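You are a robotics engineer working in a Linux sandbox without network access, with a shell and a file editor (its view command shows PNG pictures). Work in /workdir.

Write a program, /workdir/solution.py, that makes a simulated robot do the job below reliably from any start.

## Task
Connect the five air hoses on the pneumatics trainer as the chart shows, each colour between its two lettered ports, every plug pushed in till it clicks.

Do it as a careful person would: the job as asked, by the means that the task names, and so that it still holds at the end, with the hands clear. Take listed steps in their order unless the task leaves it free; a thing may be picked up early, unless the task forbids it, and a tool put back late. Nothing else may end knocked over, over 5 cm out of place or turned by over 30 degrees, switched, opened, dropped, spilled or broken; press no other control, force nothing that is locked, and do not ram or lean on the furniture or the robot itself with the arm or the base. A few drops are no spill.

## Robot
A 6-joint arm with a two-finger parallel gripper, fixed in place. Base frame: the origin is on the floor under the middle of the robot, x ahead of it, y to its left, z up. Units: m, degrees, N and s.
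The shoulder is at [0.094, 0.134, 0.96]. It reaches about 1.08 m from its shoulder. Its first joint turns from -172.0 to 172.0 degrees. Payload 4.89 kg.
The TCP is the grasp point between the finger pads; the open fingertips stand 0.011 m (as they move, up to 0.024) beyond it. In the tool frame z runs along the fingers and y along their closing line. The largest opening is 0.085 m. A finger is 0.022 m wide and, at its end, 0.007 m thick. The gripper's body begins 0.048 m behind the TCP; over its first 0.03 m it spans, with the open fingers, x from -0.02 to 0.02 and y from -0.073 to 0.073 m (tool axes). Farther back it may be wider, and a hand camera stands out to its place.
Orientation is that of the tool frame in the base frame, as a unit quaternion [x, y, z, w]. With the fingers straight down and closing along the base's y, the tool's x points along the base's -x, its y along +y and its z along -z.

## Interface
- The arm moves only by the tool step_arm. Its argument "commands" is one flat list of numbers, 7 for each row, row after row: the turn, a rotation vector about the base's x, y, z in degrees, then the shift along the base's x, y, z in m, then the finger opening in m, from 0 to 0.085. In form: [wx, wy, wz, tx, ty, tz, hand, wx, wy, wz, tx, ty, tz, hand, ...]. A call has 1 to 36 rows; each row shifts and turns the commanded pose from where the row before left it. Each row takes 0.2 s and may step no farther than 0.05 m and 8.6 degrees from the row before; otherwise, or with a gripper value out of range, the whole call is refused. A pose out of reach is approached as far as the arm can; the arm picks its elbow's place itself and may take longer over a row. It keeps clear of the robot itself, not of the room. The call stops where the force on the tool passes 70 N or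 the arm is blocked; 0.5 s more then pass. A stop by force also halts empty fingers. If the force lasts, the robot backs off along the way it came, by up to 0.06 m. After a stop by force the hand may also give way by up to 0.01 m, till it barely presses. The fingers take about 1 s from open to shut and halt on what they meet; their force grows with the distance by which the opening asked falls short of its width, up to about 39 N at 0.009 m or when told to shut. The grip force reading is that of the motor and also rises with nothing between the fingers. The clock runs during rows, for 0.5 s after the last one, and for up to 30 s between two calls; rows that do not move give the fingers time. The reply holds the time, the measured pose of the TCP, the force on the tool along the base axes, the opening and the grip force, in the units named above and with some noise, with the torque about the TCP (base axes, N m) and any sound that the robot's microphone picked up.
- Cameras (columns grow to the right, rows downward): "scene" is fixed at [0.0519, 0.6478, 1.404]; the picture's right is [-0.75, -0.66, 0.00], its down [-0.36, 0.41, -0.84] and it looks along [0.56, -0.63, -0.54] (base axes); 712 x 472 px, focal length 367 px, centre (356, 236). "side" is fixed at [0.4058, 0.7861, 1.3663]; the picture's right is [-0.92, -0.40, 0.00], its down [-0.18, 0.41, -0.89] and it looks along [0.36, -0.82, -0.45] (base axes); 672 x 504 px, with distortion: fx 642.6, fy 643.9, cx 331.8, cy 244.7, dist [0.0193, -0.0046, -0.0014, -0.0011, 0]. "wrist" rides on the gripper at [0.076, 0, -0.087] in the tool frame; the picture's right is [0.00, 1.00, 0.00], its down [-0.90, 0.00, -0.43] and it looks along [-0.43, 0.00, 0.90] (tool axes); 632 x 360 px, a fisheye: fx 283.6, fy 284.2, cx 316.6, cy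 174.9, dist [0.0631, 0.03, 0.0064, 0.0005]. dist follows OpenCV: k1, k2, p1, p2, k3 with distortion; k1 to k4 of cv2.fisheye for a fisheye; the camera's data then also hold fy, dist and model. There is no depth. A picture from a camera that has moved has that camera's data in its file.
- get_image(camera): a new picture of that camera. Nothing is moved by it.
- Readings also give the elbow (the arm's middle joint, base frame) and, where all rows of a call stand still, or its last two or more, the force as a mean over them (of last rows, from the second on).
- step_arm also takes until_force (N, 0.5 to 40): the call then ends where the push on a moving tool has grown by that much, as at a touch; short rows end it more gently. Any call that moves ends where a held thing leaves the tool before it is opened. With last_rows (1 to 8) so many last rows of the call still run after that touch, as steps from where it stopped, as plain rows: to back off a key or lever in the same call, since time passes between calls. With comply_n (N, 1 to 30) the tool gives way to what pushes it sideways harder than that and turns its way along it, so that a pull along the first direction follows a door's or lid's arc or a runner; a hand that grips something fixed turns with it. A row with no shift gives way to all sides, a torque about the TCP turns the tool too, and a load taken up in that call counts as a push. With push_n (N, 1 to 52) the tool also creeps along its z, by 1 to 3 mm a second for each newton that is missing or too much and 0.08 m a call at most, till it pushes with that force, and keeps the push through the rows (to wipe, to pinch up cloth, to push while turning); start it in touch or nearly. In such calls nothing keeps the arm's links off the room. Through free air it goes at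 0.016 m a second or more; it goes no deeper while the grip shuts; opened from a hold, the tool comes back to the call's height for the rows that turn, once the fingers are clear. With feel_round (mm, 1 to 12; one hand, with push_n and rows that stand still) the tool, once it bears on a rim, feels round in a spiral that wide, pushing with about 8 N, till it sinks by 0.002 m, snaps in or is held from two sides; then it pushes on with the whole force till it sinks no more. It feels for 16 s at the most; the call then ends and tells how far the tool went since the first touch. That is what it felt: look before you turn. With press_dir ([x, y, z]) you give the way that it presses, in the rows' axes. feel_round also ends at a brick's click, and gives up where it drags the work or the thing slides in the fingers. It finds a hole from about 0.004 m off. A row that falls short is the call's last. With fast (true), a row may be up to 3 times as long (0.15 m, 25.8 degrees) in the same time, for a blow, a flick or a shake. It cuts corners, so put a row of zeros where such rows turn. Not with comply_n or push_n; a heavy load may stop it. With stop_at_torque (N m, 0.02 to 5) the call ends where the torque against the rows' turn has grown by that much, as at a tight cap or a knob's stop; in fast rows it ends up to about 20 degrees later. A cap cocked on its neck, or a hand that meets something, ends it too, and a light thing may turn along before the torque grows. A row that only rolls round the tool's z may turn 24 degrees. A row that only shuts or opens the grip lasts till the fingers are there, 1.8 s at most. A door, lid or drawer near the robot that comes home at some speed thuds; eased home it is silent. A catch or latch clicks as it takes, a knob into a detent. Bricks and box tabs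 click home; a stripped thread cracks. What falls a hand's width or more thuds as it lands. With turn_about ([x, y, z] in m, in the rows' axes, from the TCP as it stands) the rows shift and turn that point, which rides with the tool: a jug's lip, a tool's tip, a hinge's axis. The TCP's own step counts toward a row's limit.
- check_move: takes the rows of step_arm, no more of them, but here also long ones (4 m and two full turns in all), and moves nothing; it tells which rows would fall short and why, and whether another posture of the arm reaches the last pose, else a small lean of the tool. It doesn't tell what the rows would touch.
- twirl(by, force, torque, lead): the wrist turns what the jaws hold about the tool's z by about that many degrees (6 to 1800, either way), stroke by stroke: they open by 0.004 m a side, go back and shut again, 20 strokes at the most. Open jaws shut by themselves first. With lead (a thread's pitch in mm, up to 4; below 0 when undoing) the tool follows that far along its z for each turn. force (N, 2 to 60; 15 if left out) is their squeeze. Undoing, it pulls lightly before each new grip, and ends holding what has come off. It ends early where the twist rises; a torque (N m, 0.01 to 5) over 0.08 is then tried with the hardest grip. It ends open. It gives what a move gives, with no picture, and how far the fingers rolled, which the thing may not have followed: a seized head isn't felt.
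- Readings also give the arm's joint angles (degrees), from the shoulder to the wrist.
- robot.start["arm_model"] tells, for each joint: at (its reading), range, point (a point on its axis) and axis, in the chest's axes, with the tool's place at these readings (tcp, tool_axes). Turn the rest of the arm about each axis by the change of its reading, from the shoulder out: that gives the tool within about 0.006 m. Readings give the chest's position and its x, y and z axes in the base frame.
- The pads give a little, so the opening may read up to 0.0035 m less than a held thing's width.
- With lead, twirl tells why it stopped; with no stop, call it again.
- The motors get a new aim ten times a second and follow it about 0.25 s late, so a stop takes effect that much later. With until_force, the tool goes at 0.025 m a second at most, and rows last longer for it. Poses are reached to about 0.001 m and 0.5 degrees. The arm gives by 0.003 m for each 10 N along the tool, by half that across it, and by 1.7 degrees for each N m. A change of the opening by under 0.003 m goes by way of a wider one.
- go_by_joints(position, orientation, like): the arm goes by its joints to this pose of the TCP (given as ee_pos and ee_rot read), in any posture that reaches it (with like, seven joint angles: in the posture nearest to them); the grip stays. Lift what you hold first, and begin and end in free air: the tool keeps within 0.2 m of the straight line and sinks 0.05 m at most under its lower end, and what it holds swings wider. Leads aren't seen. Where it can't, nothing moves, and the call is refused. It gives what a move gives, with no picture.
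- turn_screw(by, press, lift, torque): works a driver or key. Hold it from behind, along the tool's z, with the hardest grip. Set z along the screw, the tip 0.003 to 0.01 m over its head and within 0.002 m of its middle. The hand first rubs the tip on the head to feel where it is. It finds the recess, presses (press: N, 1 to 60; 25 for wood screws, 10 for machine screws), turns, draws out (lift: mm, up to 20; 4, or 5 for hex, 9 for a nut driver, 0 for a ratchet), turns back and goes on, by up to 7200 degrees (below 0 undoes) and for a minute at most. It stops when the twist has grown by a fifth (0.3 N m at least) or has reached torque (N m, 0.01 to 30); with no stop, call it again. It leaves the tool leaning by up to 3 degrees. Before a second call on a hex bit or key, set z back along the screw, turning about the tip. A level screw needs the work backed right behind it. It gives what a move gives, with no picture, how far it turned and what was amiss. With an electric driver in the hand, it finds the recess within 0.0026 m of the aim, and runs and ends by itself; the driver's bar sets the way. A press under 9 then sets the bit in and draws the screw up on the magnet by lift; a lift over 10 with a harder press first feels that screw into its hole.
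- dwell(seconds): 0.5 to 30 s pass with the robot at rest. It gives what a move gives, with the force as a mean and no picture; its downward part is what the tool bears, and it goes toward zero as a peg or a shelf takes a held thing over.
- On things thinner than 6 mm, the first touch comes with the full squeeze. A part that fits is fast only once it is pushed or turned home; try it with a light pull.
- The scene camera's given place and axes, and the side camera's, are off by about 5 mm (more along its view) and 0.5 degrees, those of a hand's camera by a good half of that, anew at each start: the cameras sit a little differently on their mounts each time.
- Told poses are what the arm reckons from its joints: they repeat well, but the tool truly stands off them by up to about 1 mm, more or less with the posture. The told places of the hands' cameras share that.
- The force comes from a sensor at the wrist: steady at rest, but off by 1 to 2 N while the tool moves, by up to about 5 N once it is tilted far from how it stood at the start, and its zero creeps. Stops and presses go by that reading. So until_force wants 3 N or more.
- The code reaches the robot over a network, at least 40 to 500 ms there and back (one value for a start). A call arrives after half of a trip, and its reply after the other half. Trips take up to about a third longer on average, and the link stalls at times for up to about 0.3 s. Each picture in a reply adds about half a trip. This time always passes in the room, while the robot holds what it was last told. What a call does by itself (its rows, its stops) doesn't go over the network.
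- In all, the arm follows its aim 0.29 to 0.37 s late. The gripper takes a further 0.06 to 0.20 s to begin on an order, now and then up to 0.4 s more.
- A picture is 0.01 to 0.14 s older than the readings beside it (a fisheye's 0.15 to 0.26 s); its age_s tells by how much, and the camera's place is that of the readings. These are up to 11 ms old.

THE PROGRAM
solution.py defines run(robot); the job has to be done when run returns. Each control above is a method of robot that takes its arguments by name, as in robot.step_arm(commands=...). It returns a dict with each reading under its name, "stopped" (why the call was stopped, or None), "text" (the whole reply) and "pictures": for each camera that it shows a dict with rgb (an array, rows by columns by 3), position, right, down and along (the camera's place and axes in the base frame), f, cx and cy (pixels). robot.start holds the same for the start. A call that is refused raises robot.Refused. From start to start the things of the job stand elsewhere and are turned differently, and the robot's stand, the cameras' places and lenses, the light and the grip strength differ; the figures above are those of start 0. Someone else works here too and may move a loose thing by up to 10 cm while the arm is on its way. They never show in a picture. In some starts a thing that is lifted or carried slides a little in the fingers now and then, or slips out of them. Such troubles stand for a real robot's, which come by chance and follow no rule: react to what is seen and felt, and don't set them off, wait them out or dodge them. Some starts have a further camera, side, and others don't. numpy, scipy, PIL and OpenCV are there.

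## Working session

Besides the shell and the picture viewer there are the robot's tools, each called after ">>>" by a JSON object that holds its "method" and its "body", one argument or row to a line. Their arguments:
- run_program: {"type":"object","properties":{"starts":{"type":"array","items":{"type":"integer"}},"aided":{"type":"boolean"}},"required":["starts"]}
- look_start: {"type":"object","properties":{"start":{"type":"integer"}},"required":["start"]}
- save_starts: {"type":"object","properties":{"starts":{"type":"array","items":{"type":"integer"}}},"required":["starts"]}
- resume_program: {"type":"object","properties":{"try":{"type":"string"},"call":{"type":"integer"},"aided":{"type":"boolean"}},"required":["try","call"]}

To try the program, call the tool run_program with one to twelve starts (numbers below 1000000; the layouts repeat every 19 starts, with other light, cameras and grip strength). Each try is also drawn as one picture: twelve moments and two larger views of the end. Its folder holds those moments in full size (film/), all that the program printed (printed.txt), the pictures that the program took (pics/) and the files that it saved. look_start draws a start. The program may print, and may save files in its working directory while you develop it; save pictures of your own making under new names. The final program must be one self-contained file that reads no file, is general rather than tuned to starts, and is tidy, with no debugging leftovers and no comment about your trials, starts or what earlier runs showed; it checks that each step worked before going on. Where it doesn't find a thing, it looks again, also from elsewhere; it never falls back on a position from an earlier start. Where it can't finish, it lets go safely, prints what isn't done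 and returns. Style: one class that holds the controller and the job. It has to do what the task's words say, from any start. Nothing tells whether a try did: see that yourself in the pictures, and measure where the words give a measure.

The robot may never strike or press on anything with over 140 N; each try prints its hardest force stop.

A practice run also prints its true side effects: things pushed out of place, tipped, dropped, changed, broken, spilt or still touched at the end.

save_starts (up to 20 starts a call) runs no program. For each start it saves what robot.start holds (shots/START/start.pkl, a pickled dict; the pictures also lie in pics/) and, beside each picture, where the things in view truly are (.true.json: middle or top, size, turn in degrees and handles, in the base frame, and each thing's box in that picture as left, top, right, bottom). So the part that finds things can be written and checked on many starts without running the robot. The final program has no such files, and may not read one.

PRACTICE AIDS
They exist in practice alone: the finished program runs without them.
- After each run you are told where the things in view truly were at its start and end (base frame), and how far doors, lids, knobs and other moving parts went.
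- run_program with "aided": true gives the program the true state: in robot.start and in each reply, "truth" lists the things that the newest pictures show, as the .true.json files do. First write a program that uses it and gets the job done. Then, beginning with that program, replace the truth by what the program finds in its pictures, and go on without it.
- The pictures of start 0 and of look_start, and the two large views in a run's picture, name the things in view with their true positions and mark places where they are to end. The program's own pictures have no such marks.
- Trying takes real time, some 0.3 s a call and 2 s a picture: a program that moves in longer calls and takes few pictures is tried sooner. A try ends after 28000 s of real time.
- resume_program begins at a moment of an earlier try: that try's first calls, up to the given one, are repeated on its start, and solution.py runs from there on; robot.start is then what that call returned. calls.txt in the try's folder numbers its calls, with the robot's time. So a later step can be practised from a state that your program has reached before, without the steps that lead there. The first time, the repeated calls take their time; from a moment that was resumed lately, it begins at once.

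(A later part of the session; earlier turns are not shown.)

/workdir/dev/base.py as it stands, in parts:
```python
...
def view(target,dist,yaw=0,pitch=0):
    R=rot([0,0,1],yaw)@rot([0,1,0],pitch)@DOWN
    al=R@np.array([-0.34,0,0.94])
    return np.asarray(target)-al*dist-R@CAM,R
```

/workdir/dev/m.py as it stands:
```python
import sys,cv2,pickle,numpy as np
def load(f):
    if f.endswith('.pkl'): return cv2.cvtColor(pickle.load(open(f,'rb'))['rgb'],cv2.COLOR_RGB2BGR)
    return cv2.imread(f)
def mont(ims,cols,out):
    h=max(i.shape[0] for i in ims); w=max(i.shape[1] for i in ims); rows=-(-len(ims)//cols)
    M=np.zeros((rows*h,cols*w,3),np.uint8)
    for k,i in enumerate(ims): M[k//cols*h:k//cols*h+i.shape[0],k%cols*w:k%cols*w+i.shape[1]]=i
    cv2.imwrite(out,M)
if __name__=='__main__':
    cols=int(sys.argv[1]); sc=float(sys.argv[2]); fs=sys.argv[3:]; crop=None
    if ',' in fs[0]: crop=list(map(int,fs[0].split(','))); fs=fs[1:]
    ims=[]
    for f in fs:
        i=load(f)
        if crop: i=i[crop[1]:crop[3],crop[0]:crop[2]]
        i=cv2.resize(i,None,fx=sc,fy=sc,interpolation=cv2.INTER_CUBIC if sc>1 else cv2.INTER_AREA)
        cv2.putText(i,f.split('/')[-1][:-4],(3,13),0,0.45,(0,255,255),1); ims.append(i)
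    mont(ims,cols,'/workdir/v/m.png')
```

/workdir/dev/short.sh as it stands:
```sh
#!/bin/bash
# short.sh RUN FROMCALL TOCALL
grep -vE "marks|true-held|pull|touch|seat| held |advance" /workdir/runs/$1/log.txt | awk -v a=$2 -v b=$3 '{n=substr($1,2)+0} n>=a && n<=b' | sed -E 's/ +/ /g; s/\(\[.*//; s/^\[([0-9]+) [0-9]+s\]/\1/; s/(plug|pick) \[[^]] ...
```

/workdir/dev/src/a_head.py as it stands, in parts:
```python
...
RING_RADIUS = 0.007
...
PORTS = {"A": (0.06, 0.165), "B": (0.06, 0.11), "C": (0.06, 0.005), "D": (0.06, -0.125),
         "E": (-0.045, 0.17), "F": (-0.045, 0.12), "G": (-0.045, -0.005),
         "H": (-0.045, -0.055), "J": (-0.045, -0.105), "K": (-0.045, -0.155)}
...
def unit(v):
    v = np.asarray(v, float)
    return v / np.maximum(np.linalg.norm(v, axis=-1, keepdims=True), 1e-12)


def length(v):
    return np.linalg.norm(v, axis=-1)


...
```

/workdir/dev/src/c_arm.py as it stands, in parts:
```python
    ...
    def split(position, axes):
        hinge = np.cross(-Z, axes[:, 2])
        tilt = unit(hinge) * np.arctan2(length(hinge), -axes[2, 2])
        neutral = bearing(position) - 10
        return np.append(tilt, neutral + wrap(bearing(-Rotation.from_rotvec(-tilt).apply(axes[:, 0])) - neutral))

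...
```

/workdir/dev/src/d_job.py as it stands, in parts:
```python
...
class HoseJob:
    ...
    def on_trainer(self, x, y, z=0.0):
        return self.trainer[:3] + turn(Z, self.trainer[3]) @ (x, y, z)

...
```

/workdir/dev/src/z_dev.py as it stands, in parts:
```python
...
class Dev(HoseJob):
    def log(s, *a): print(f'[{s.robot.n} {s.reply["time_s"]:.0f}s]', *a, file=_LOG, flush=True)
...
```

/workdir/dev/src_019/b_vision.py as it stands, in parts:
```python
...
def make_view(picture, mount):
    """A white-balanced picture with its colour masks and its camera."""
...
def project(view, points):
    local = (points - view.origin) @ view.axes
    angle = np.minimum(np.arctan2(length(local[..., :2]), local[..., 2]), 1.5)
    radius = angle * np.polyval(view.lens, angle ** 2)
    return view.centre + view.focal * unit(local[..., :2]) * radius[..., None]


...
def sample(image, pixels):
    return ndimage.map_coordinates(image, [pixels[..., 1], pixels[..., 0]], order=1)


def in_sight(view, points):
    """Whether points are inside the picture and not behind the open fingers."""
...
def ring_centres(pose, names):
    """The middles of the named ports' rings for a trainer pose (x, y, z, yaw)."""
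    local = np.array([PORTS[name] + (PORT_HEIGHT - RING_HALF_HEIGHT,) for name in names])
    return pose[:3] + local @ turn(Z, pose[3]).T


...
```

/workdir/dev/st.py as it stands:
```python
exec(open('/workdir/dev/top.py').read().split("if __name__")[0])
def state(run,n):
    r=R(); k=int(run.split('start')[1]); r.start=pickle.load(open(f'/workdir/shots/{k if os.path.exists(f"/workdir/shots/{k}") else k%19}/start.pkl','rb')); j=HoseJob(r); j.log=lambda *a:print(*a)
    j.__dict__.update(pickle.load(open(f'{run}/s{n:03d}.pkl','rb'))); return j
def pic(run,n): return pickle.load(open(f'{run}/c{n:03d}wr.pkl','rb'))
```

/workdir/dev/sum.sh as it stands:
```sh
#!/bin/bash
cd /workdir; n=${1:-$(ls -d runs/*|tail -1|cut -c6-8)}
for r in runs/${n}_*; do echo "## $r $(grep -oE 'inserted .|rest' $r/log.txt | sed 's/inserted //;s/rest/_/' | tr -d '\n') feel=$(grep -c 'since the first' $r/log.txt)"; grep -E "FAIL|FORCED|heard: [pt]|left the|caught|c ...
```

>>> {"method": "run_program", "body": {
  "starts": [2,3,5,7,9,10,12,15],
  "aided": true
}}

```text
start 2: the program ran to its end; ended at 1728 s after 673 calls; force stops 0; side effects: none; picture: runs/022_start2/film.png
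truly, at the start (base frame, m): red air hose middle [0.695, -0.309, 0.853]; red hose plug middle [0.596, -0.313, 0.856], turned -159.0 degrees; red hose plug middle [0.607, -0.351, 0.856], turned -168.0 degrees; yellow air hose middle [0.851, 0.326, 0.853]; yellow hose plug middle [0.756, 0.352, 0.856], turned 180.0 degrees; yellow hose plug middle [0.754, 0.312, 0.857], turned 176.0 degrees; blue air hose middle [0.758, -0.416, 0.853]; blue hose plug middle [0.67, -0.374, 0.856], turned 166.0 degrees; blue hose plug middle [0.661, -0.412, 0.856], turned -173.0 degrees; green air hose middle [0.681, 0.304, 0.854]; green hose plug middle [0.592, 0.343, 0.856], turned -148.0 degrees; green hose plug middle [0.584, 0.303, 0.856], turned 119.0 degrees; orange air hose middle [0.709, 0.24, 0.853]; orange hose plug middle [0.611, 0.253, 0.856], turned 176.0 degrees; orange hose plug middle [0.614, 0.214, 0.856], turned 177.0 degrees
truly, at the end (base frame, m): red air hose middle [0.75, 0.145, 0.954]; red hose plug middle [0.667, 0.113, 0.921], turned -81.0 degrees; red hose plug middle [0.772, 0.1, 0.921], turned -5.0 degrees; yellow air hose middle [0.697, 0.002, 0.972]; yellow hose plug middle [0.664, 0.062, 0.921], turned 130.0 degrees; yellow hose plug middle [0.656, -0.062, 0.921], turned 87.0 degrees; blue air hose middle [0.725, -0.042, 0.988]; blue hose plug middle [0.653, -0.112, 0.922], turned -81.0 degrees; blue hose plug middle [0.768, 0.045, 0.921], turned -31.0 degrees; green air hose middle [0.702, -0.074, 0.945]; green hose plug middle [0.762, -0.059, 0.921], turned -125.0 degrees; green hose plug middle [0.65, -0.161, 0.921], turned -3.0 degrees; orange air hose middle [0.725, -0.221, 0.936]; orange hose plug middle [0.646, -0.212, 0.921], turned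 -168.0 degrees; orange hose plug middle [0.753, -0.189, 0.921], turned 43.0 degrees; pneumatics trainer middle [0.701, -0.06, 0.879], turned -94.0 degrees
Setback: it slipped out of the fingers
Setback: it slipped out of the fingers
Setback: it slipped out of the fingers
Setback: it slipped out of the fingers
All five hoses are connected.
filled 10 fails 4 real 1895

start 3: the program ran to its end; ended at 1527 s after 586 calls; force stops 0; side effects: none; picture: runs/022_start3/film.png
truly, at the start (base frame, m): red air hose middle [0.741, -0.347, 0.853]; red hose plug middle [0.645, -0.324, 0.856], turned -79.0 degrees; red hose plug middle [0.644, -0.364, 0.856], turned 156.0 degrees; yellow air hose middle [0.841, 0.315, 0.853]; yellow hose plug middle [0.748, 0.349, 0.856], turned 174.0 degrees; yellow hose plug middle [0.743, 0.311, 0.856], turned 180.0 degrees; blue air hose middle [0.807, -0.413, 0.853]; blue hose plug middle [0.712, -0.434, 0.856], turned -156.0 degrees; blue hose plug middle [0.728, -0.471, 0.856], turned -134.0 degrees; green air hose middle [0.734, 0.278, 0.853]; green hose plug middle [0.659, 0.341, 0.856], turned 167.0 degrees; green hose plug middle [0.64, 0.306, 0.856], turned 139.0 degrees; orange air hose middle [0.833, 0.233, 0.853]; orange hose plug middle [0.736, 0.219, 0.856], turned 86.0 degrees; orange hose plug middle [0.75, 0.181, 0.856], turned -166.0 degrees; pneumatics trainer middle [0.688, -0.07, 0.879], turned -90.0 degrees
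truly, at the end (base frame, m): red air hose middle [0.724, 0.119, 0.993]; red hose plug middle [0.643, 0.1, 0.921], turned -75.0 degrees; red hose plug middle [0.748, 0.095, 0.921], turned -34.0 degrees; yellow air hose middle [0.681, -0.012, 0.971]; yellow hose plug middle [0.644, -0.075, 0.922], turned 91.0 degrees; yellow hose plug middle [0.643, 0.05, 0.922], turned -1.0 degrees; blue air hose middle [0.714, -0.043, 0.979]; blue hose plug middle [0.748, 0.04, 0.921], turned 3.0 degrees; blue hose plug middle [0.643, -0.124, 0.922], turned -73.0 degrees; green air hose middle [0.728, -0.133, 0.94]; green hose plug middle [0.644, -0.174, 0.921], turned 0.0 degrees; green hose plug middle [0.748, -0.065, 0.921], turned 29.0 degrees; orange air hose middle [0.677, -0.174, 0.948]; orange hose plug middle [0.643, -0.225, 0.922], turned -71.0 degrees; orange hose plug middle [0.749, -0.195, 0.921], turned 165.0 degrees; pneumatics trainer middle [0.688, -0.07, 0.879], turned -90.0 degrees
Setback: it slipped out of the fingers
Setback: it slipped out of the fingers
Setback: it slipped out of the fingers
Setback: the fingers did not close on it alone
All five hoses are connected.
filled 10 fails 4 real 1794

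start 5: the program ran to its end; ended at 1953 s after 815 calls; force stops 0; side effects: none; picture: runs/022_start5/film.png
truly, at the start (base frame, m): red air hose middle [0.803, -0.329, 0.853]; red hose plug middle [0.708, -0.301, 0.856], turned 179.0 degrees; red hose plug middle [0.705, -0.341, 0.856], turned 153.0 degrees; yellow air hose middle [0.729, 0.242, 0.853]; yellow hose plug middle [0.632, 0.255, 0.856], turned -170.0 degrees; yellow hose plug middle [0.634, 0.215, 0.856], turned 178.0 degrees; blue air hose middle [0.751, -0.457, 0.853]; blue hose plug middle [0.665, -0.411, 0.856], turned 163.0 degrees; blue hose plug middle [0.654, -0.449, 0.856], turned -175.0 degrees; green air hose middle [0.895, 0.382, 0.853]; green hose plug middle [0.8, 0.41, 0.856], turned 119.0 degrees; green hose plug middle [0.815, 0.372, 0.856], turned -95.0 degrees; orange air hose middle [0.882, 0.199, 0.853]; orange hose plug middle [0.785, 0.215, 0.856], turned 180.0 degrees; orange hose plug middle [0.787, 0.175, 0.856], turned 177.0 degrees; pneumatics trainer middle [0.753, -0.063, 0.879], turned -90.0 degrees
truly, at the end (base frame, m): red air hose middle [0.792, 0.134, 0.982]; red hose plug middle [0.709, 0.107, 0.921], turned -76.0 degrees; red hose plug middle [0.813, 0.102, 0.921], turned -29.0 degrees; yellow air hose middle [0.741, -0.025, 0.941]; yellow hose plug middle [0.709, 0.057, 0.921], turned 150.0 degrees; yellow hose plug middle [0.708, -0.068, 0.922], turned 119.0 degrees; blue air hose middle [0.768, -0.037, 0.986]; blue hose plug middle [0.813, 0.046, 0.921], turned 2.0 degrees; blue hose plug middle [0.708, -0.118, 0.921], turned 106.0 degrees; green air hose middle [0.78, -0.117, 0.986]; green hose plug middle [0.813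, -0.058, 0.921], turned -60.0 degrees; green hose plug middle [0.707, -0.168, 0.922], turned -30.0 degrees; orange air hose middle [0.765, -0.182, 1.004]; orange hose plug middle [0.811, -0.189, 0.921], turned 73.0 degrees; orange hose plug middle [0.707, -0.218, 0.921], turned 75.0 degrees; pneumatics trainer middle [0.753, -0.063, 0.879], turned -90.0 degrees
Setback: it slipped out of the fingers
Setback: it slipped out of the fingers
Setback: the fingers met something beside the plug
Setback: the fingers met something beside the plug
Setback: the fingers met something beside the plug
Setback: the fingers met something beside the plug
Setback: the fingers met something beside the plug
Setback: no place to look from
All five hoses are connected.
filled 10 fails 8 real 2141

start 7: the program ran to its end; ended at 1538 s after 646 calls; force stops 0; side effects: none; picture: runs/022_start7/film.png
truly, at the start (base frame, m): red air hose middle [0.684, -0.201, 0.853]; red hose plug middle [0.594, -0.161, 0.856], turned 171.0 degrees; red hose plug middle [0.586, -0.2, 0.856], turned 145.0 degrees; yellow air hose middle [0.83, 0.483, 0.853]; yellow hose plug middle [0.733, 0.499, 0.857], turned -179.0 degrees; yellow hose plug middle [0.735, 0.46, 0.856], turned 176.0 degrees; blue air hose middle [0.715, -0.348, 0.853]; blue hose plug middle [0.639, -0.286, 0.856], turned 152.0 degrees; blue hose plug middle [0.62, -0.321, 0.856], turned 174.0 degrees; green air hose middle [0.674, 0.516, 0.853]; green hose plug middle [0.592, 0.555, 0.856], turned -169.0 degrees; green hose plug middle [0.584, 0.516, 0.856], turned 164.0 degrees; orange air hose middle [0.803, 0.332, 0.853]; orange hose plug middle [0.72, 0.382, 0.856], turned 162.0 degrees; orange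 hose plug middle [0.704, 0.345, 0.856], turned 156.0 degrees; pneumatics trainer middle [0.706, 0.089, 0.879], turned -90.0 degrees
truly, at the end (base frame, m): red air hose middle [0.719, 0.229, 1.0]; red hose plug middle [0.661, 0.259, 0.921], turned -88.0 degrees; red hose plug middle [0.765, 0.254, 0.921], turned -59.0 degrees; yellow air hose middle [0.687, 0.146, 0.948]; yellow hose plug middle [0.66, 0.085, 0.921], turned 149.0 degrees; yellow hose plug middle [0.661, 0.209, 0.921], turned -178.0 degrees; blue air hose middle [0.735, 0.104, 0.945]; blue hose plug middle [0.766, 0.199, 0.921], turned -1.0 degrees; blue hose plug middle [0.66, 0.034, 0.922], turned 74.0 degrees; green air hose middle [0.713, 0.072, 0.944]; green hose plug middle [0.766, 0.094, 0.922], turned -136.0 degrees; green hose plug middle [0.661, -0.015, 0.921], turned -2.0 degrees; orange air hose middle [0.697, -0.021, 0.962]; orange hose plug middle [0.765, -0.036, 0.921], turned -101.0 degrees; orange hose plug middle [0.66, -0.066, 0.921], turned 102.0 degrees; pneumatics trainer middle [0.706, 0.089, 0.879], turned -90.0 degrees
Setback: it slipped out of the fingers
Setback: it slipped out of the fingers
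Setback: it slipped out of the fingers
Setback: it slipped out of the fingers
All five hoses are connected.
filled 10 fails 4 real 1793

start 9: the program ran to its end; ended at 2038 s after 785 calls; force stops 0; side effects: none; picture: runs/022_start9/film.png
truly, at the start (base frame, m): red air hose middle [0.736, -0.233, 0.853]; red hose plug middle [0.639, -0.214, 0.856], turned -176.0 degrees; red hose plug middle [0.64, -0.254, 0.856], turned 158.0 degrees; yellow air hose middle [0.745, 0.379, 0.853]; yellow hose plug middle [0.648, 0.4, 0.856], turned 179.0 degrees; yellow hose plug middle [0.648, 0.36, 0.856], turned 175.0 degrees; blue air hose middle [0.817, -0.345, 0.853]; blue hose plug middle [0.733, -0.295, 0.856], turned 161.0 degrees; blue hose plug middle [0.72, -0.333, 0.856], turned -178.0 degrees; green air hose middle [0.798, 0.458, 0.853]; green hose plug middle [0.703, 0.48, 0.856], turned 168.0 degrees; green hose plug middle [0.702, 0.44, 0.856], turned 166.0 degrees; orange air hose middle [0.78, 0.305, 0.853]; orange hose plug middle [0.684, 0.325, 0.856], turned -179.0 degrees; orange hose plug middle [0.684, 0.286, 0.856], turned 174.0 degrees; pneumatics trainer middle [0.68, 0.032, 0.879], turned -94.0 degrees
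truly, at the end (base frame, m): red air hose middle [0.707, 0.165, 0.929]; red hose plug middle [0.647, 0.204, 0.921], turned -144.0 degrees; red hose plug middle [0.751, 0.192, 0.921], turned -167.0 degrees; yellow air hose middle [0.618, 0.069, 0.932]; yellow hose plug middle [0.636, 0.03, 0.922], turned -95.0 degrees; yellow hose plug middle [0.643, 0.154, 0.921], turned 176.0 degrees; blue air hose middle [0.696, 0.066, 0.956]; blue hose plug middle [0.747, 0.137, 0.921], turned -3.0 degrees; blue hose plug middle [0.632, -0.02, 0.921], turned 43.0 degrees; green air hose middle [0.686, 0.017, 0.945]; green hose plug middle [0.741, 0.032, 0.921], turned -152.0 degrees; green hose plug middle [0.629, -0.07, 0.921], turned -4.0 degrees; orange air hose middle [0.707, -0.132, 0.935]; orange hose plug middle [0.732, -0.097, 0.921], turned 40.0 degrees; orange hose plug middle [0.625, -0.12, 0.921], turned 130.0 degrees; pneumatics trainer middle [0.68, 0.032, 0.879], turned -94.0 degrees
Setback: it slipped out of the fingers
Setback: it slipped out of the fingers
Setback: it slipped out of the fingers
Setback: it slipped out of the fingers
Setback: its plugs cannot be gripped
Setback: the plug is no longer where it was seen
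Setback: the plug is no longer where it was seen
All five hoses are connected.
filled 10 fails 7 real 2391

start 10: the program ran to its end; ended at 1563 s after 648 calls; force stops 0; side effects: none; picture: runs/022_start10/film.png
truly, at the start (base frame, m): red air hose middle [0.764, -0.182, 0.853]; red hose plug middle [0.668, -0.159, 0.856], turned -178.0 degrees; red hose plug middle [0.667, -0.199, 0.856], turned 156.0 degrees; yellow air hose middle [0.795, 0.43, 0.853]; yellow hose plug middle [0.698, 0.45, 0.856], turned 179.0 degrees; yellow hose plug middle [0.698, 0.41, 0.856], turned 175.0 degrees; blue air hose middle [0.848, -0.289, 0.853]; blue hose plug middle [0.75, -0.293, 0.856], turned -166.0 degrees; blue hose plug middle [0.76, -0.332, 0.856], turned -145.0 degrees; green air hose middle [0.841, 0.511, 0.853]; green hose plug middle [0.744, 0.523, 0.856], turned 173.0 degrees; green hose plug middle [0.747, 0.484, 0.856], turned 171.0 degrees; orange air hose middle [0.895, 0.384, 0.853]; orange hose plug middle [0.796, 0.384, 0.856], turned -167.0 degrees; orange hose plug middle [0.805, 0.345, 0.856], turned -174.0 degrees; pneumatics trainer middle [0.765, 0.092, 0.879], turned -91.0 degrees
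truly, at the end (base frame, m): red air hose middle [0.806, 0.276, 0.994]; red hose plug middle [0.723, 0.263, 0.921], turned -47.0 degrees; red hose plug middle [0.827, 0.256, 0.922], turned -60.0 degrees; yellow air hose middle [0.705, 0.126, 0.937]; yellow hose plug middle [0.721, 0.212, 0.921], turned 0.0 degrees; yellow hose plug middle [0.72, 0.088, 0.922], turned 149.0 degrees; blue air hose middle [0.791, 0.112, 0.94]; blue hose plug middle [0.719, 0.038, 0.921], turned -127.0 degrees; blue hose plug middle [0.826, 0.201, 0.921], turned 177.0 degrees; green air hose middle [0.798, 0.021, 0.96]; green hose plug middle [0.825, 0.096, 0.921], turned -123.0 degrees; green hose plug middle [0.719, -0.012, 0.921], turned -31.0 degrees; orange air hose middle [0.801, -0.072, 0.939]; orange hose plug middle [0.718, -0.062, 0.921], turned -136.0 degrees; orange hose plug middle [0.823, -0.033, 0.921], turned 44.0 degrees; pneumatics trainer middle [0.765, 0.092, 0.879], turned -91.0 degrees
Setback: it slipped out of the fingers
Setback: it slipped out of the fingers
Setback: it slipped out of the fingers
Setback: it slipped out of the fingers
All five hoses are connected.
filled 10 fails 4 real 1857

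start 12: the program ran to its end; ended at 2037 s after 840 calls; force stops 0; side effects: none; picture: runs/022_start12/film.png
truly, at the start (base frame, m): red air hose middle [0.877, -0.363, 0.853]; red hose plug middle [0.779, -0.364, 0.856], turned -164.0 degrees; red hose plug middle [0.787, -0.403, 0.857], turned -167.0 degrees; yellow air hose middle [0.883, 0.192, 0.854]; yellow hose plug middle [0.803, 0.252, 0.856], turned -103.0 degrees; yellow hose plug middle [0.787, 0.214, 0.857], turned -26.0 degrees; blue air hose middle [0.723, -0.387, 0.853]; blue hose plug middle [0.635, -0.358, 0.856], turned 139.0 degrees; blue hose plug middle [0.657, -0.392, 0.856], turned -60.0 degrees; green air hose middle [0.766, 0.268, 0.853]; green hose plug middle [0.692, 0.332, 0.856], turned 150.0 degrees; green hose plug middle [0.673, 0.297, 0.856], turned 134.0 degrees; orange air hose middle [0.782, 0.174, 0.853]; orange hose plug middle [0.683, 0.178, 0.856], turned -151.0 degrees; orange hose plug middle [0.69, 0.139, 0.856], turned 175.0 degrees
truly, at the end (base frame, m): red air hose middle [0.782, 0.079, 0.999]; red hose plug middle [0.704, 0.068, 0.921], turned -75.0 degrees; red hose plug middle [0.809, 0.062, 0.922], turned -60.0 degrees; yellow air hose middle [0.743, -0.047, 0.978]; yellow hose plug middle [0.703, -0.107, 0.921], turned -58.0 degrees; yellow hose plug middle [0.703, 0.017, 0.921], turned -1.0 degrees; blue air hose middle [0.734, -0.053, 0.945]; blue hose plug middle [0.808, 0.007, 0.921], turned 152.0 degrees; blue hose plug middle [0.702, -0.157, 0.921], turned -116.0 degrees; green air hose middle [0.758, -0.123, 0.942]; green hose plug middle [0.808, -0.098, 0.921], turned 180.0 degrees; green hose plug middle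 [0.702, -0.207, 0.921], turned -1.0 degrees; orange air hose middle [0.787, -0.273, 0.944]; orange hose plug middle [0.807, -0.228, 0.921], turned 43.0 degrees; orange hose plug middle [0.702, -0.257, 0.921], turned 56.0 degrees; pneumatics trainer middle [0.748, -0.102, 0.879], turned -90.0 degrees
Setback: it slipped out of the fingers
Setback: it slipped out of the fingers
Setback: the plug is no longer where it was seen
Setback: the plug did not click into port H
Setback: it slipped out of the fingers
Setback: it slipped out of the fingers
Setback: the fingers met something beside the plug
All five hoses are connected.
filled 10 fails 7 real 2487

start 15: the program ran to its end; ended at 1726 s after 691 calls; force stops 0; side effects: none; picture: runs/022_start15/film.png
truly, at the start (base frame, m): red air hose middle [0.715, -0.218, 0.853]; red hose plug middle [0.616, -0.217, 0.856], turned -162.0 degrees; red hose plug middle [0.625, -0.256, 0.856], turned -171.0 degrees; yellow air hose middle [0.816, 0.416, 0.854]; yellow hose plug middle [0.72, 0.399, 0.856], turned -92.0 degrees; yellow hose plug middle [0.736, 0.355, 0.857], turned 24.0 degrees; blue air hose middle [0.801, -0.293, 0.853]; blue hose plug middle [0.706, -0.318, 0.856], turned -154.0 degrees; blue hose plug middle [0.724, -0.354, 0.856], turned -132.0 degrees; green air hose middle [0.697, 0.442, 0.853]; green hose plug middle [0.6, 0.452, 0.856], turned 5.0 degrees; green hose plug middle [0.604, 0.412, 0.856], turned 7.0 degrees; orange air hose middle [0.758, 0.358, 0.853]; orange hose plug middle [0.663, 0.331, 0.856], turned 166.0 degrees; orange hose plug middle [0.682, 0.295, 0.856], turned -170.0 degrees; pneumatics trainer middle [0.699, 0.027, 0.879], turned -92.0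 degrees
truly, at the end (base frame, m): red air hose middle [0.732, 0.233, 0.945]; red hose plug middle [0.764, 0.19, 0.922], turned 59.0 degrees; red hose plug middle [0.66, 0.198, 0.921], turned 42.0 degrees; yellow air hose middle [0.691, 0.074, 0.936]; yellow hose plug middle [0.654, 0.023, 0.921], turned -132.0 degrees; yellow hose plug middle [0.659, 0.148, 0.921], turned -33.0 degrees; blue air hose middle [0.709, 0.062, 0.985]; blue hose plug middle [0.763, 0.135, 0.921], turned 0.0 degrees; blue hose plug middle [0.653, -0.026, 0.921], turned 104.0 degrees; green air hose middle [0.72, -0.002, 0.936]; green hose plug middle [0.651, -0.076, 0.921], turned -67.0 degrees; green hose plug middle [0.759, 0.03, 0.922], turned 58.0 degrees; orange air hose middle [0.71, -0.083, 0.927]; orange hose plug middle [0.755, -0.1, 0.922], turned 70.0 degrees; orange hose plug middle [0.649, -0.127, 0.921], turned -177.0 degrees; pneumatics trainer middle [0.699, 0.027, 0.879], turned -92.0 degrees
Setback: it slipped out of the fingers
Setback: it slipped out of the fingers
Setback: it slipped out of the fingers
All five hoses are connected.
filled 10 fails 3 real 1947
```

```bash
cd /workdir && cp -r dev/src dev/src_022; dev/sum.sh 022 | grep -vE "inspect|confirm|slipped|thud" | sed -E 's/ +/ /g; s/!!! FAIL advance//' | awk '/^##/{p=($2~/start(5|9|12)$/)} p'
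```

```text
## runs/022_start12 _JC__B___HD_KFG_AE feel=4
[84 181s] FORCED DROP blue [-0.0497 0.2794 0.4103] stand_tail
[116 252s] FORCED DROP green [-0.0451 0.4279 0.0953] stand_tail
[341 822s]  the plug is no longer where it was seen
[436 1043s]  the plug did not click into port H
[466 1145s] FORCED DROP blue [-0.0961 -0.0408 0.102 ] <genexpr>
[493 1213s] FORCED DROP blue [-0.123 0.0958 0.1917] carry_tethered
[605 1474s]  the fingers met something beside the plug
## runs/022_start5 __J_____C__BHDK_FGAE feel=3
[202 516s] FORCED DROP green [ 0.0168 -0.2396 0.0597] lay_down
[313 786s] FORCED DROP yellow [0.1109 0.5075 0.3514] stand_tail
[524 1294s]  the fingers met something beside the plug
[544 1330s]  the fingers met something beside the plug
[564 1368s]  the fingers met something beside the plug
[590 1415s]  the fingers met something beside the plug
[609 1451s]  the fingers met something beside the plug
[619 1465s]  no place to look from
[723 1743s] FORCED DROP yellow [-0.0654 -0.0053 0.089 ] push_home
## runs/022_start9 __JC__BH_DK_FG__AE feel=0
[47 102s] FORCED DROP red [-0.0101 -0.3356 0.3514] stand_tail
[107 242s] FORCED DROP green [-0.0278 -0.538 0.0626] stand_tail
[352 880s] FORCED DROP yellow [-0.0316 -0.5354 0.2551] stand_tail
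[379 947s] FORCED DROP orange [-0.0493 0.2806 0.4675] stand_tail
[479 1195s]  its plugs cannot be gripped
[636 1639s]  the plug is no longer where it was seen
[663 1719s]  the plug is no longer where it was seen
```

```bash
cd /workdir && dev/short.sh 022_start5 505 660; echo; dev/short.sh 022_start9 625 690; echo; dev/short.sh 022_start12 330 350; dev/short.sh 022_start12 595 625; a=runs/022_start5; python3 dev/m.py 3 0.7 $a/c52[0-2]wr.pkl $a/c52[45]s?.pkl runs/022_start9/c63[2-6]wr.pkl | head; 
```

```text
520 plug [-0.743 0.660 -0.101] 1.09 local [0.196 0.506 0.014] 
520 pick [ 0. 1. -20. 0. 0.005] lead 0.0 0.03 pinch 0.0
540 plug [-0.754 0.647 -0.105] 1.09 local [0.196 0.506 0.014] 
540 pick [-25. 1. -20. 0. 0.005] lead 0.0 0.03 pinch 0.0
560 plug [-0.752 0.651 -0.102] 1.09 local [0.196 0.507 0.013] 
560 pick [ 0. 1. -20. 0. 0.005] lead 0.0 0.03 pinch 0.0
586 plug [-0.743 0.658 -0.113] 1.09 local [0.196 0.507 0.013] 
586 pick [-25. 1. -20. 0. 0.005] lead 0.0 0.03 pinch 0.0
606 plug [-0.770 0.633 -0.069] 1.09 local [0.197 0.507 0.013] 
606 pick [-25. 1. -20. 0. 0.005] lead 0.037 0.02 pinch 0.0
636 plug [-0.763 0.639 -0.087] 1.08 local [0.197 0.507 0.014] 
636 pick [-25. 1. -20. 0. 0.005] lead 0.0 0.03 pinch 0.0
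642 rest [-0.06 -0.29 0.006] [-0.166 0.986 0. ]
642 draw [1.102 0.443 0.930] -177.916 -20.0 -20

634 plug [ 0.116 0.988 -0.095] 1.04 local [-0.006 -0.273 0.008] 
634 plug [-0.524 0.851 -0. ] 1.04 local [-0.029 -0.281 0.006] 
634 pick [-30. 1. 0. -0.008 0.005] lead 0.0 0.021 pinch 0.0
659 plug [ 0.122 0.987 -0.100] 1.08 local [-0.006 -0.273 0.008] 
659 plug [-0.521 0.853 -0. ] 1.05 local [-0.029 -0.281 0.006] 
661 pick [-15. 1. 0. -0.008 0.005] lead 0.0 0.021 pinch 0.0
686 plug [ 0.121 0.986 -0.107] 1.08 local [-0.006 -0.274 0.008] 
686 plug [-0.520 0.853 -0. ] 1.06 local [-0.029 -0.281 0.006] 
688 pick [0. 1. 0. 0. 0.005] lead 0.037 0.02 pinch 0.0

334 inserted B
339 plug [-0.585 0.793 0.167] 1.1 local [-0.041 0.302 0.008] 
339 pick [40. 1. 0. 0.005 0.005] lead 0.0 0.03 pinch 0.0
348 plug [-0.710 0.682 0.169 ] 1.09 local [-0.04 0.304 0.008] 
348 pick [0. 1. 0. 0.003 0.005] lead 0.0 0.03 pinch 0.0
595 inserted D
602 plug [-0.662 -0.729 -0.168] 1.07 local [ 0.021 -0.286 0.011] 
602 pick [0. 1. 0. 0. 0.005] lead 0.037 0.02 pinch 0.0
612 plug [-0.662 -0.728 -0.174] 1.09 local [ 0.022 -0.286 0.01 ] 
614 pick [0. 1. 0. 0. 0.005] lead 0.051 0.02 pinch 0.0
619 rest [-0.015 -0.33 0.006] [-0.095 -0.995 0. ]
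```

View /workdir/v/m.png

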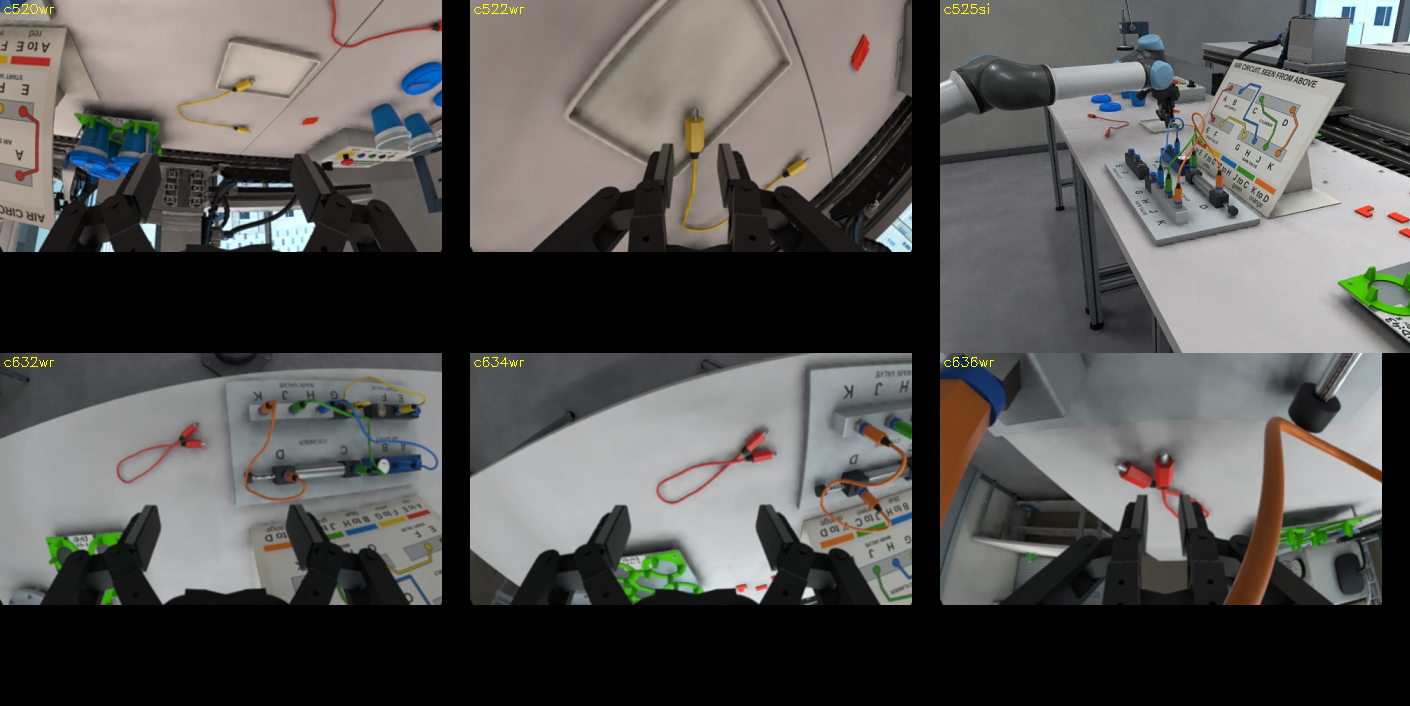

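```bash
cd /workdir && cat > /tmp/a.py <<'E'
exec(open('/workdir/dev/st.py').read())
import collections
def frac(j,view,T,names):
    rings=ring_centres(T,names); near=rings+RING_RADIUS*unit((view.origin-rings)*(1,1,0)); blue=cv2.dilate(view.mask['blue'],np.ones((5,5),np.uint8))
    s=sample(blue,project(view,near))[in_sight(view,near)&(length(near-view.origin)<0.35)]>0.5
    return s.mean() if len(s)>=3 else np.nan
S=collections.defaultdict(list); Sh=collections.defaultdict(list); O=collections.defaultdict(list)
for run in sorted(glob.glob('runs/01[89]_*')):
    L=open(run+'/log.txt').read().split('\n'); j=state(run,int(sorted(glob.glob(run+'/s*.pkl'))[0][-7:-4])); m=None
    for l in L:
        if '] marks' in l and m is None: m=int(l.split()[0][1:])
        if 'FAIL' in l: m=None
        if 'inserted' in l:
            port=l.split()[-1]; v=make_view(pic(run,m-3),j.mount); m=None
            S[port].append(frac(j,v,j.trainer,PORTS))
            for sg in (1,-1):
                T=j.trainer.copy(); T[:3]=j.on_trainer(0,sg*0.05); Sh[port,sg].append(frac(j,v,T,PORTS))
for p in S: print(p,'true min',np.sort(S[p])[:4].round(2),'| +5cm max',np.sort(Sh[p,1])[-3:].round(2),'| -5cm max',np.sort(Sh[p,-1])[-3:].round(2))
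E
python3 /tmp/a.py
```

```text
J true min [0.71 0.71 0.71 0.86] | +5cm max [0.71 0.71 0.71] | -5cm max [0.67 0.67 0.67]
C true min [0.88 0.88 0.88 0.88] | +5cm max [0.57 0.57 0.57] | -5cm max [0.56 0.56 0.6 ]
B true min [1. 1. 1. 1.] | +5cm max [0.44 0.44 0.5 ] | -5cm max [0.33 0.43 0.43]
H true min [0.78 0.78 0.8  0.89] | +5cm max [0.88 0.88 0.88] | -5cm max [0.6 0.6 0.6]
D true min [0.8  0.8  0.83 0.83] | +5cm max [0.6 0.6 0.6] | -5cm max [0.44 0.5  0.5 ]
K true min [0.8 0.8 0.8 0.8] | +5cm max [0.8 1.  1. ] | -5cm max [0.43 0.43 0.43]
F true min [0.88 0.88 0.88 0.88] | +5cm max [0.67 0.75 0.75] | -5cm max [0.75 0.75 0.88]
G true min [0.75 0.75 0.88 0.88] | +5cm max [0.78 0.89 0.89] | -5cm max [0.6  0.67 0.7 ]
A true min [0.86 0.86 0.86 0.86] | +5cm max [0.5  0.5  0.62] | -5cm max [0.5  0.67 0.67]
E true min [0.5 0.5 0.5 0.5] | +5cm max [0.5  0.5  0.62] | -5cm max [0.6 0.6 0.6]
```

```bash
cd /workdir && ls dev dev/src && cat dev/build.sh && wc dev/src/* && cat dev/src/a_head.py
```

```text
dev:
base.py
build.sh
cam.py
e1.py
e2.py
e3.py
e4.py
ed.py
g1.py
g2.py
g3.py
m.py
mock.py
parks.py
push.py
short.sh
src
src_015
src_017
src_019
src_022
st.py
stack.py
sum.sh
t1.py
t2.py
t3.py
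top.py

dev/src:
a_head.py
b_vision.py
c_arm.py
d_job.py
z_dev.py
#!/bin/bash
# build.sh final | dev SNAP MAXFAIL [run call]
cd /workdir; cat dev/src/[a-d]_*.py > solution.py; [ "$1" = final ] && sed -i "/self\.log(/d" solution.py
if [ "$1" = dev ]; then
  st=None; [ -n "$4" ] && st="'/workdir/runs/$4/s$(printf %03d $5).pkl'"
  printf "\nSNAP=$2; MAXFAIL=$3; DROPS=${DROPS:-0}; STATE=$st; CALL0=${5:-0}\n" >> solution.py; cat dev/src/z_dev.py >> solution.py
fi
python3 -c "import ast;ast.parse(open('/workdir/solution.py').read())"
   97   452  3106 dev/src/a_head.py
  377  2340 18744 dev/src/b_vision.py
  131   841  6428 dev/src/c_arm.py
  997  6287 54755 dev/src/d_job.py
   70   425  4185 dev/src/z_dev.py
 1672 10345 87218 total
"""Connect the five air hoses of the pneumatics trainer as its chart shows.

The wrist camera finds the trainer, reads the chart and locates the plugs.  A
lying plug is gripped with the hand leaning over its hose, so that it can be
turned upright and pushed into its port with the hand leaning the other way.
While the first plug of a hose goes to its port, the other end is laid out on
free table, from where it is picked up in turn.
"""
import itertools
from types import SimpleNamespace

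import cv2
import numpy as np
from scipy import ndimage
from scipy.optimize import least_squares
from scipy.spatial.transform import Rotation

X, Y, Z = np.eye(3)
HAND_DOWN = np.diag([-1.0, 1.0, -1.0])
CAMERA_IN_HAND = np.array([0.076, 0.0, -0.087])
FINGERTIP = 0.024
FINGER_HALF_WIDTH = 0.011
WIDE_OPEN = 0.085

HUES = {"red": (-20, 12), "yellow": (35, 68), "blue": (195, 240),
        "green": (80, 145), "orange": (12, 35)}

# A plug, along its axis from the middle of its six-sided body toward its tip.
PLUG_RADIUS = 0.007
PLUG_REST = 0.0065
BODY_END = 0.013
PLUG_END = 0.023
GRIP_SETBACK = 0.0055
BITE = 0.0055
MARKS = np.array([-0.0236, -0.0136, 0.0138])  # where its hose and its body seem to end

# The trainer's frame: on the table under its middle, x to its back, y to its left.
BOARD = (0.111, 0.211, 0.016)
PORT_HEIGHT = 0.058
RING_RADIUS = 0.007
RING_HALF_HEIGHT = 0.002
SEAT = RING_HALF_HEIGHT + BODY_END + 0.0005  # from a ring's middle to that of the plug in it
PORTS = {"A": (0.06, 0.165), "B": (0.06, 0.11), "C": (0.06, 0.005), "D": (0.06, -0.125),
         "E": (-0.045, 0.17), "F": (-0.045, 0.12), "G": (-0.045, -0.005),
         "H": (-0.045, -0.055), "J": (-0.045, -0.105), "K": (-0.045, -0.155)}
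BACK_ROW, FRONT_ROW = "ABCD", "EFGHJK"
PLAIN_RINGS = "CDEFGHJK"  # A and B are blue on a blue block


# ------------------------------------------------------------------ geometry

def unit(v):
    v = np.asarray(v, float)
    return v / np.maximum(np.linalg.norm(v, axis=-1, keepdims=True), 1e-12)


def length(v):
    return np.linalg.norm(v, axis=-1)


def dot(a, b):
    return np.sum(a * b, axis=-1, keepdims=True)


def turn(axis, degrees):
    return Rotation.from_rotvec(unit(axis) * np.radians(degrees)).as_matrix()


def heading(degrees):
    return turn(Z, degrees) @ X


def bearing(v):
    return np.degrees(np.arctan2(v[1], v[0]))


def wrap(degrees):
    return (degrees + 180.0) % 360.0 - 180.0


def hand_axes(yaw, lean):
    """Fingers down, swung forward by lean and then turned about the vertical."""
    return turn(Z, yaw) @ turn(Y, -lean) @ HAND_DOWN


def make_rod(colour, centre, axis, score=1.0, lead=0.0):
    """A plug, or with lead a piece of hose that far behind its plug; axis points to the tip."""
    return SimpleNamespace(colour=colour, centre=centre, axis=axis, score=score, lead=lead, level=False)


def sphere_points(count):
    height = 1 - (2 * np.arange(count) + 1) / count
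    angle = np.arange(count) * np.pi * (3 - np.sqrt(5))
    across = np.sqrt(1 - height ** 2)
    return np.column_stack([across * np.cos(angle), across * np.sin(angle), height])
```

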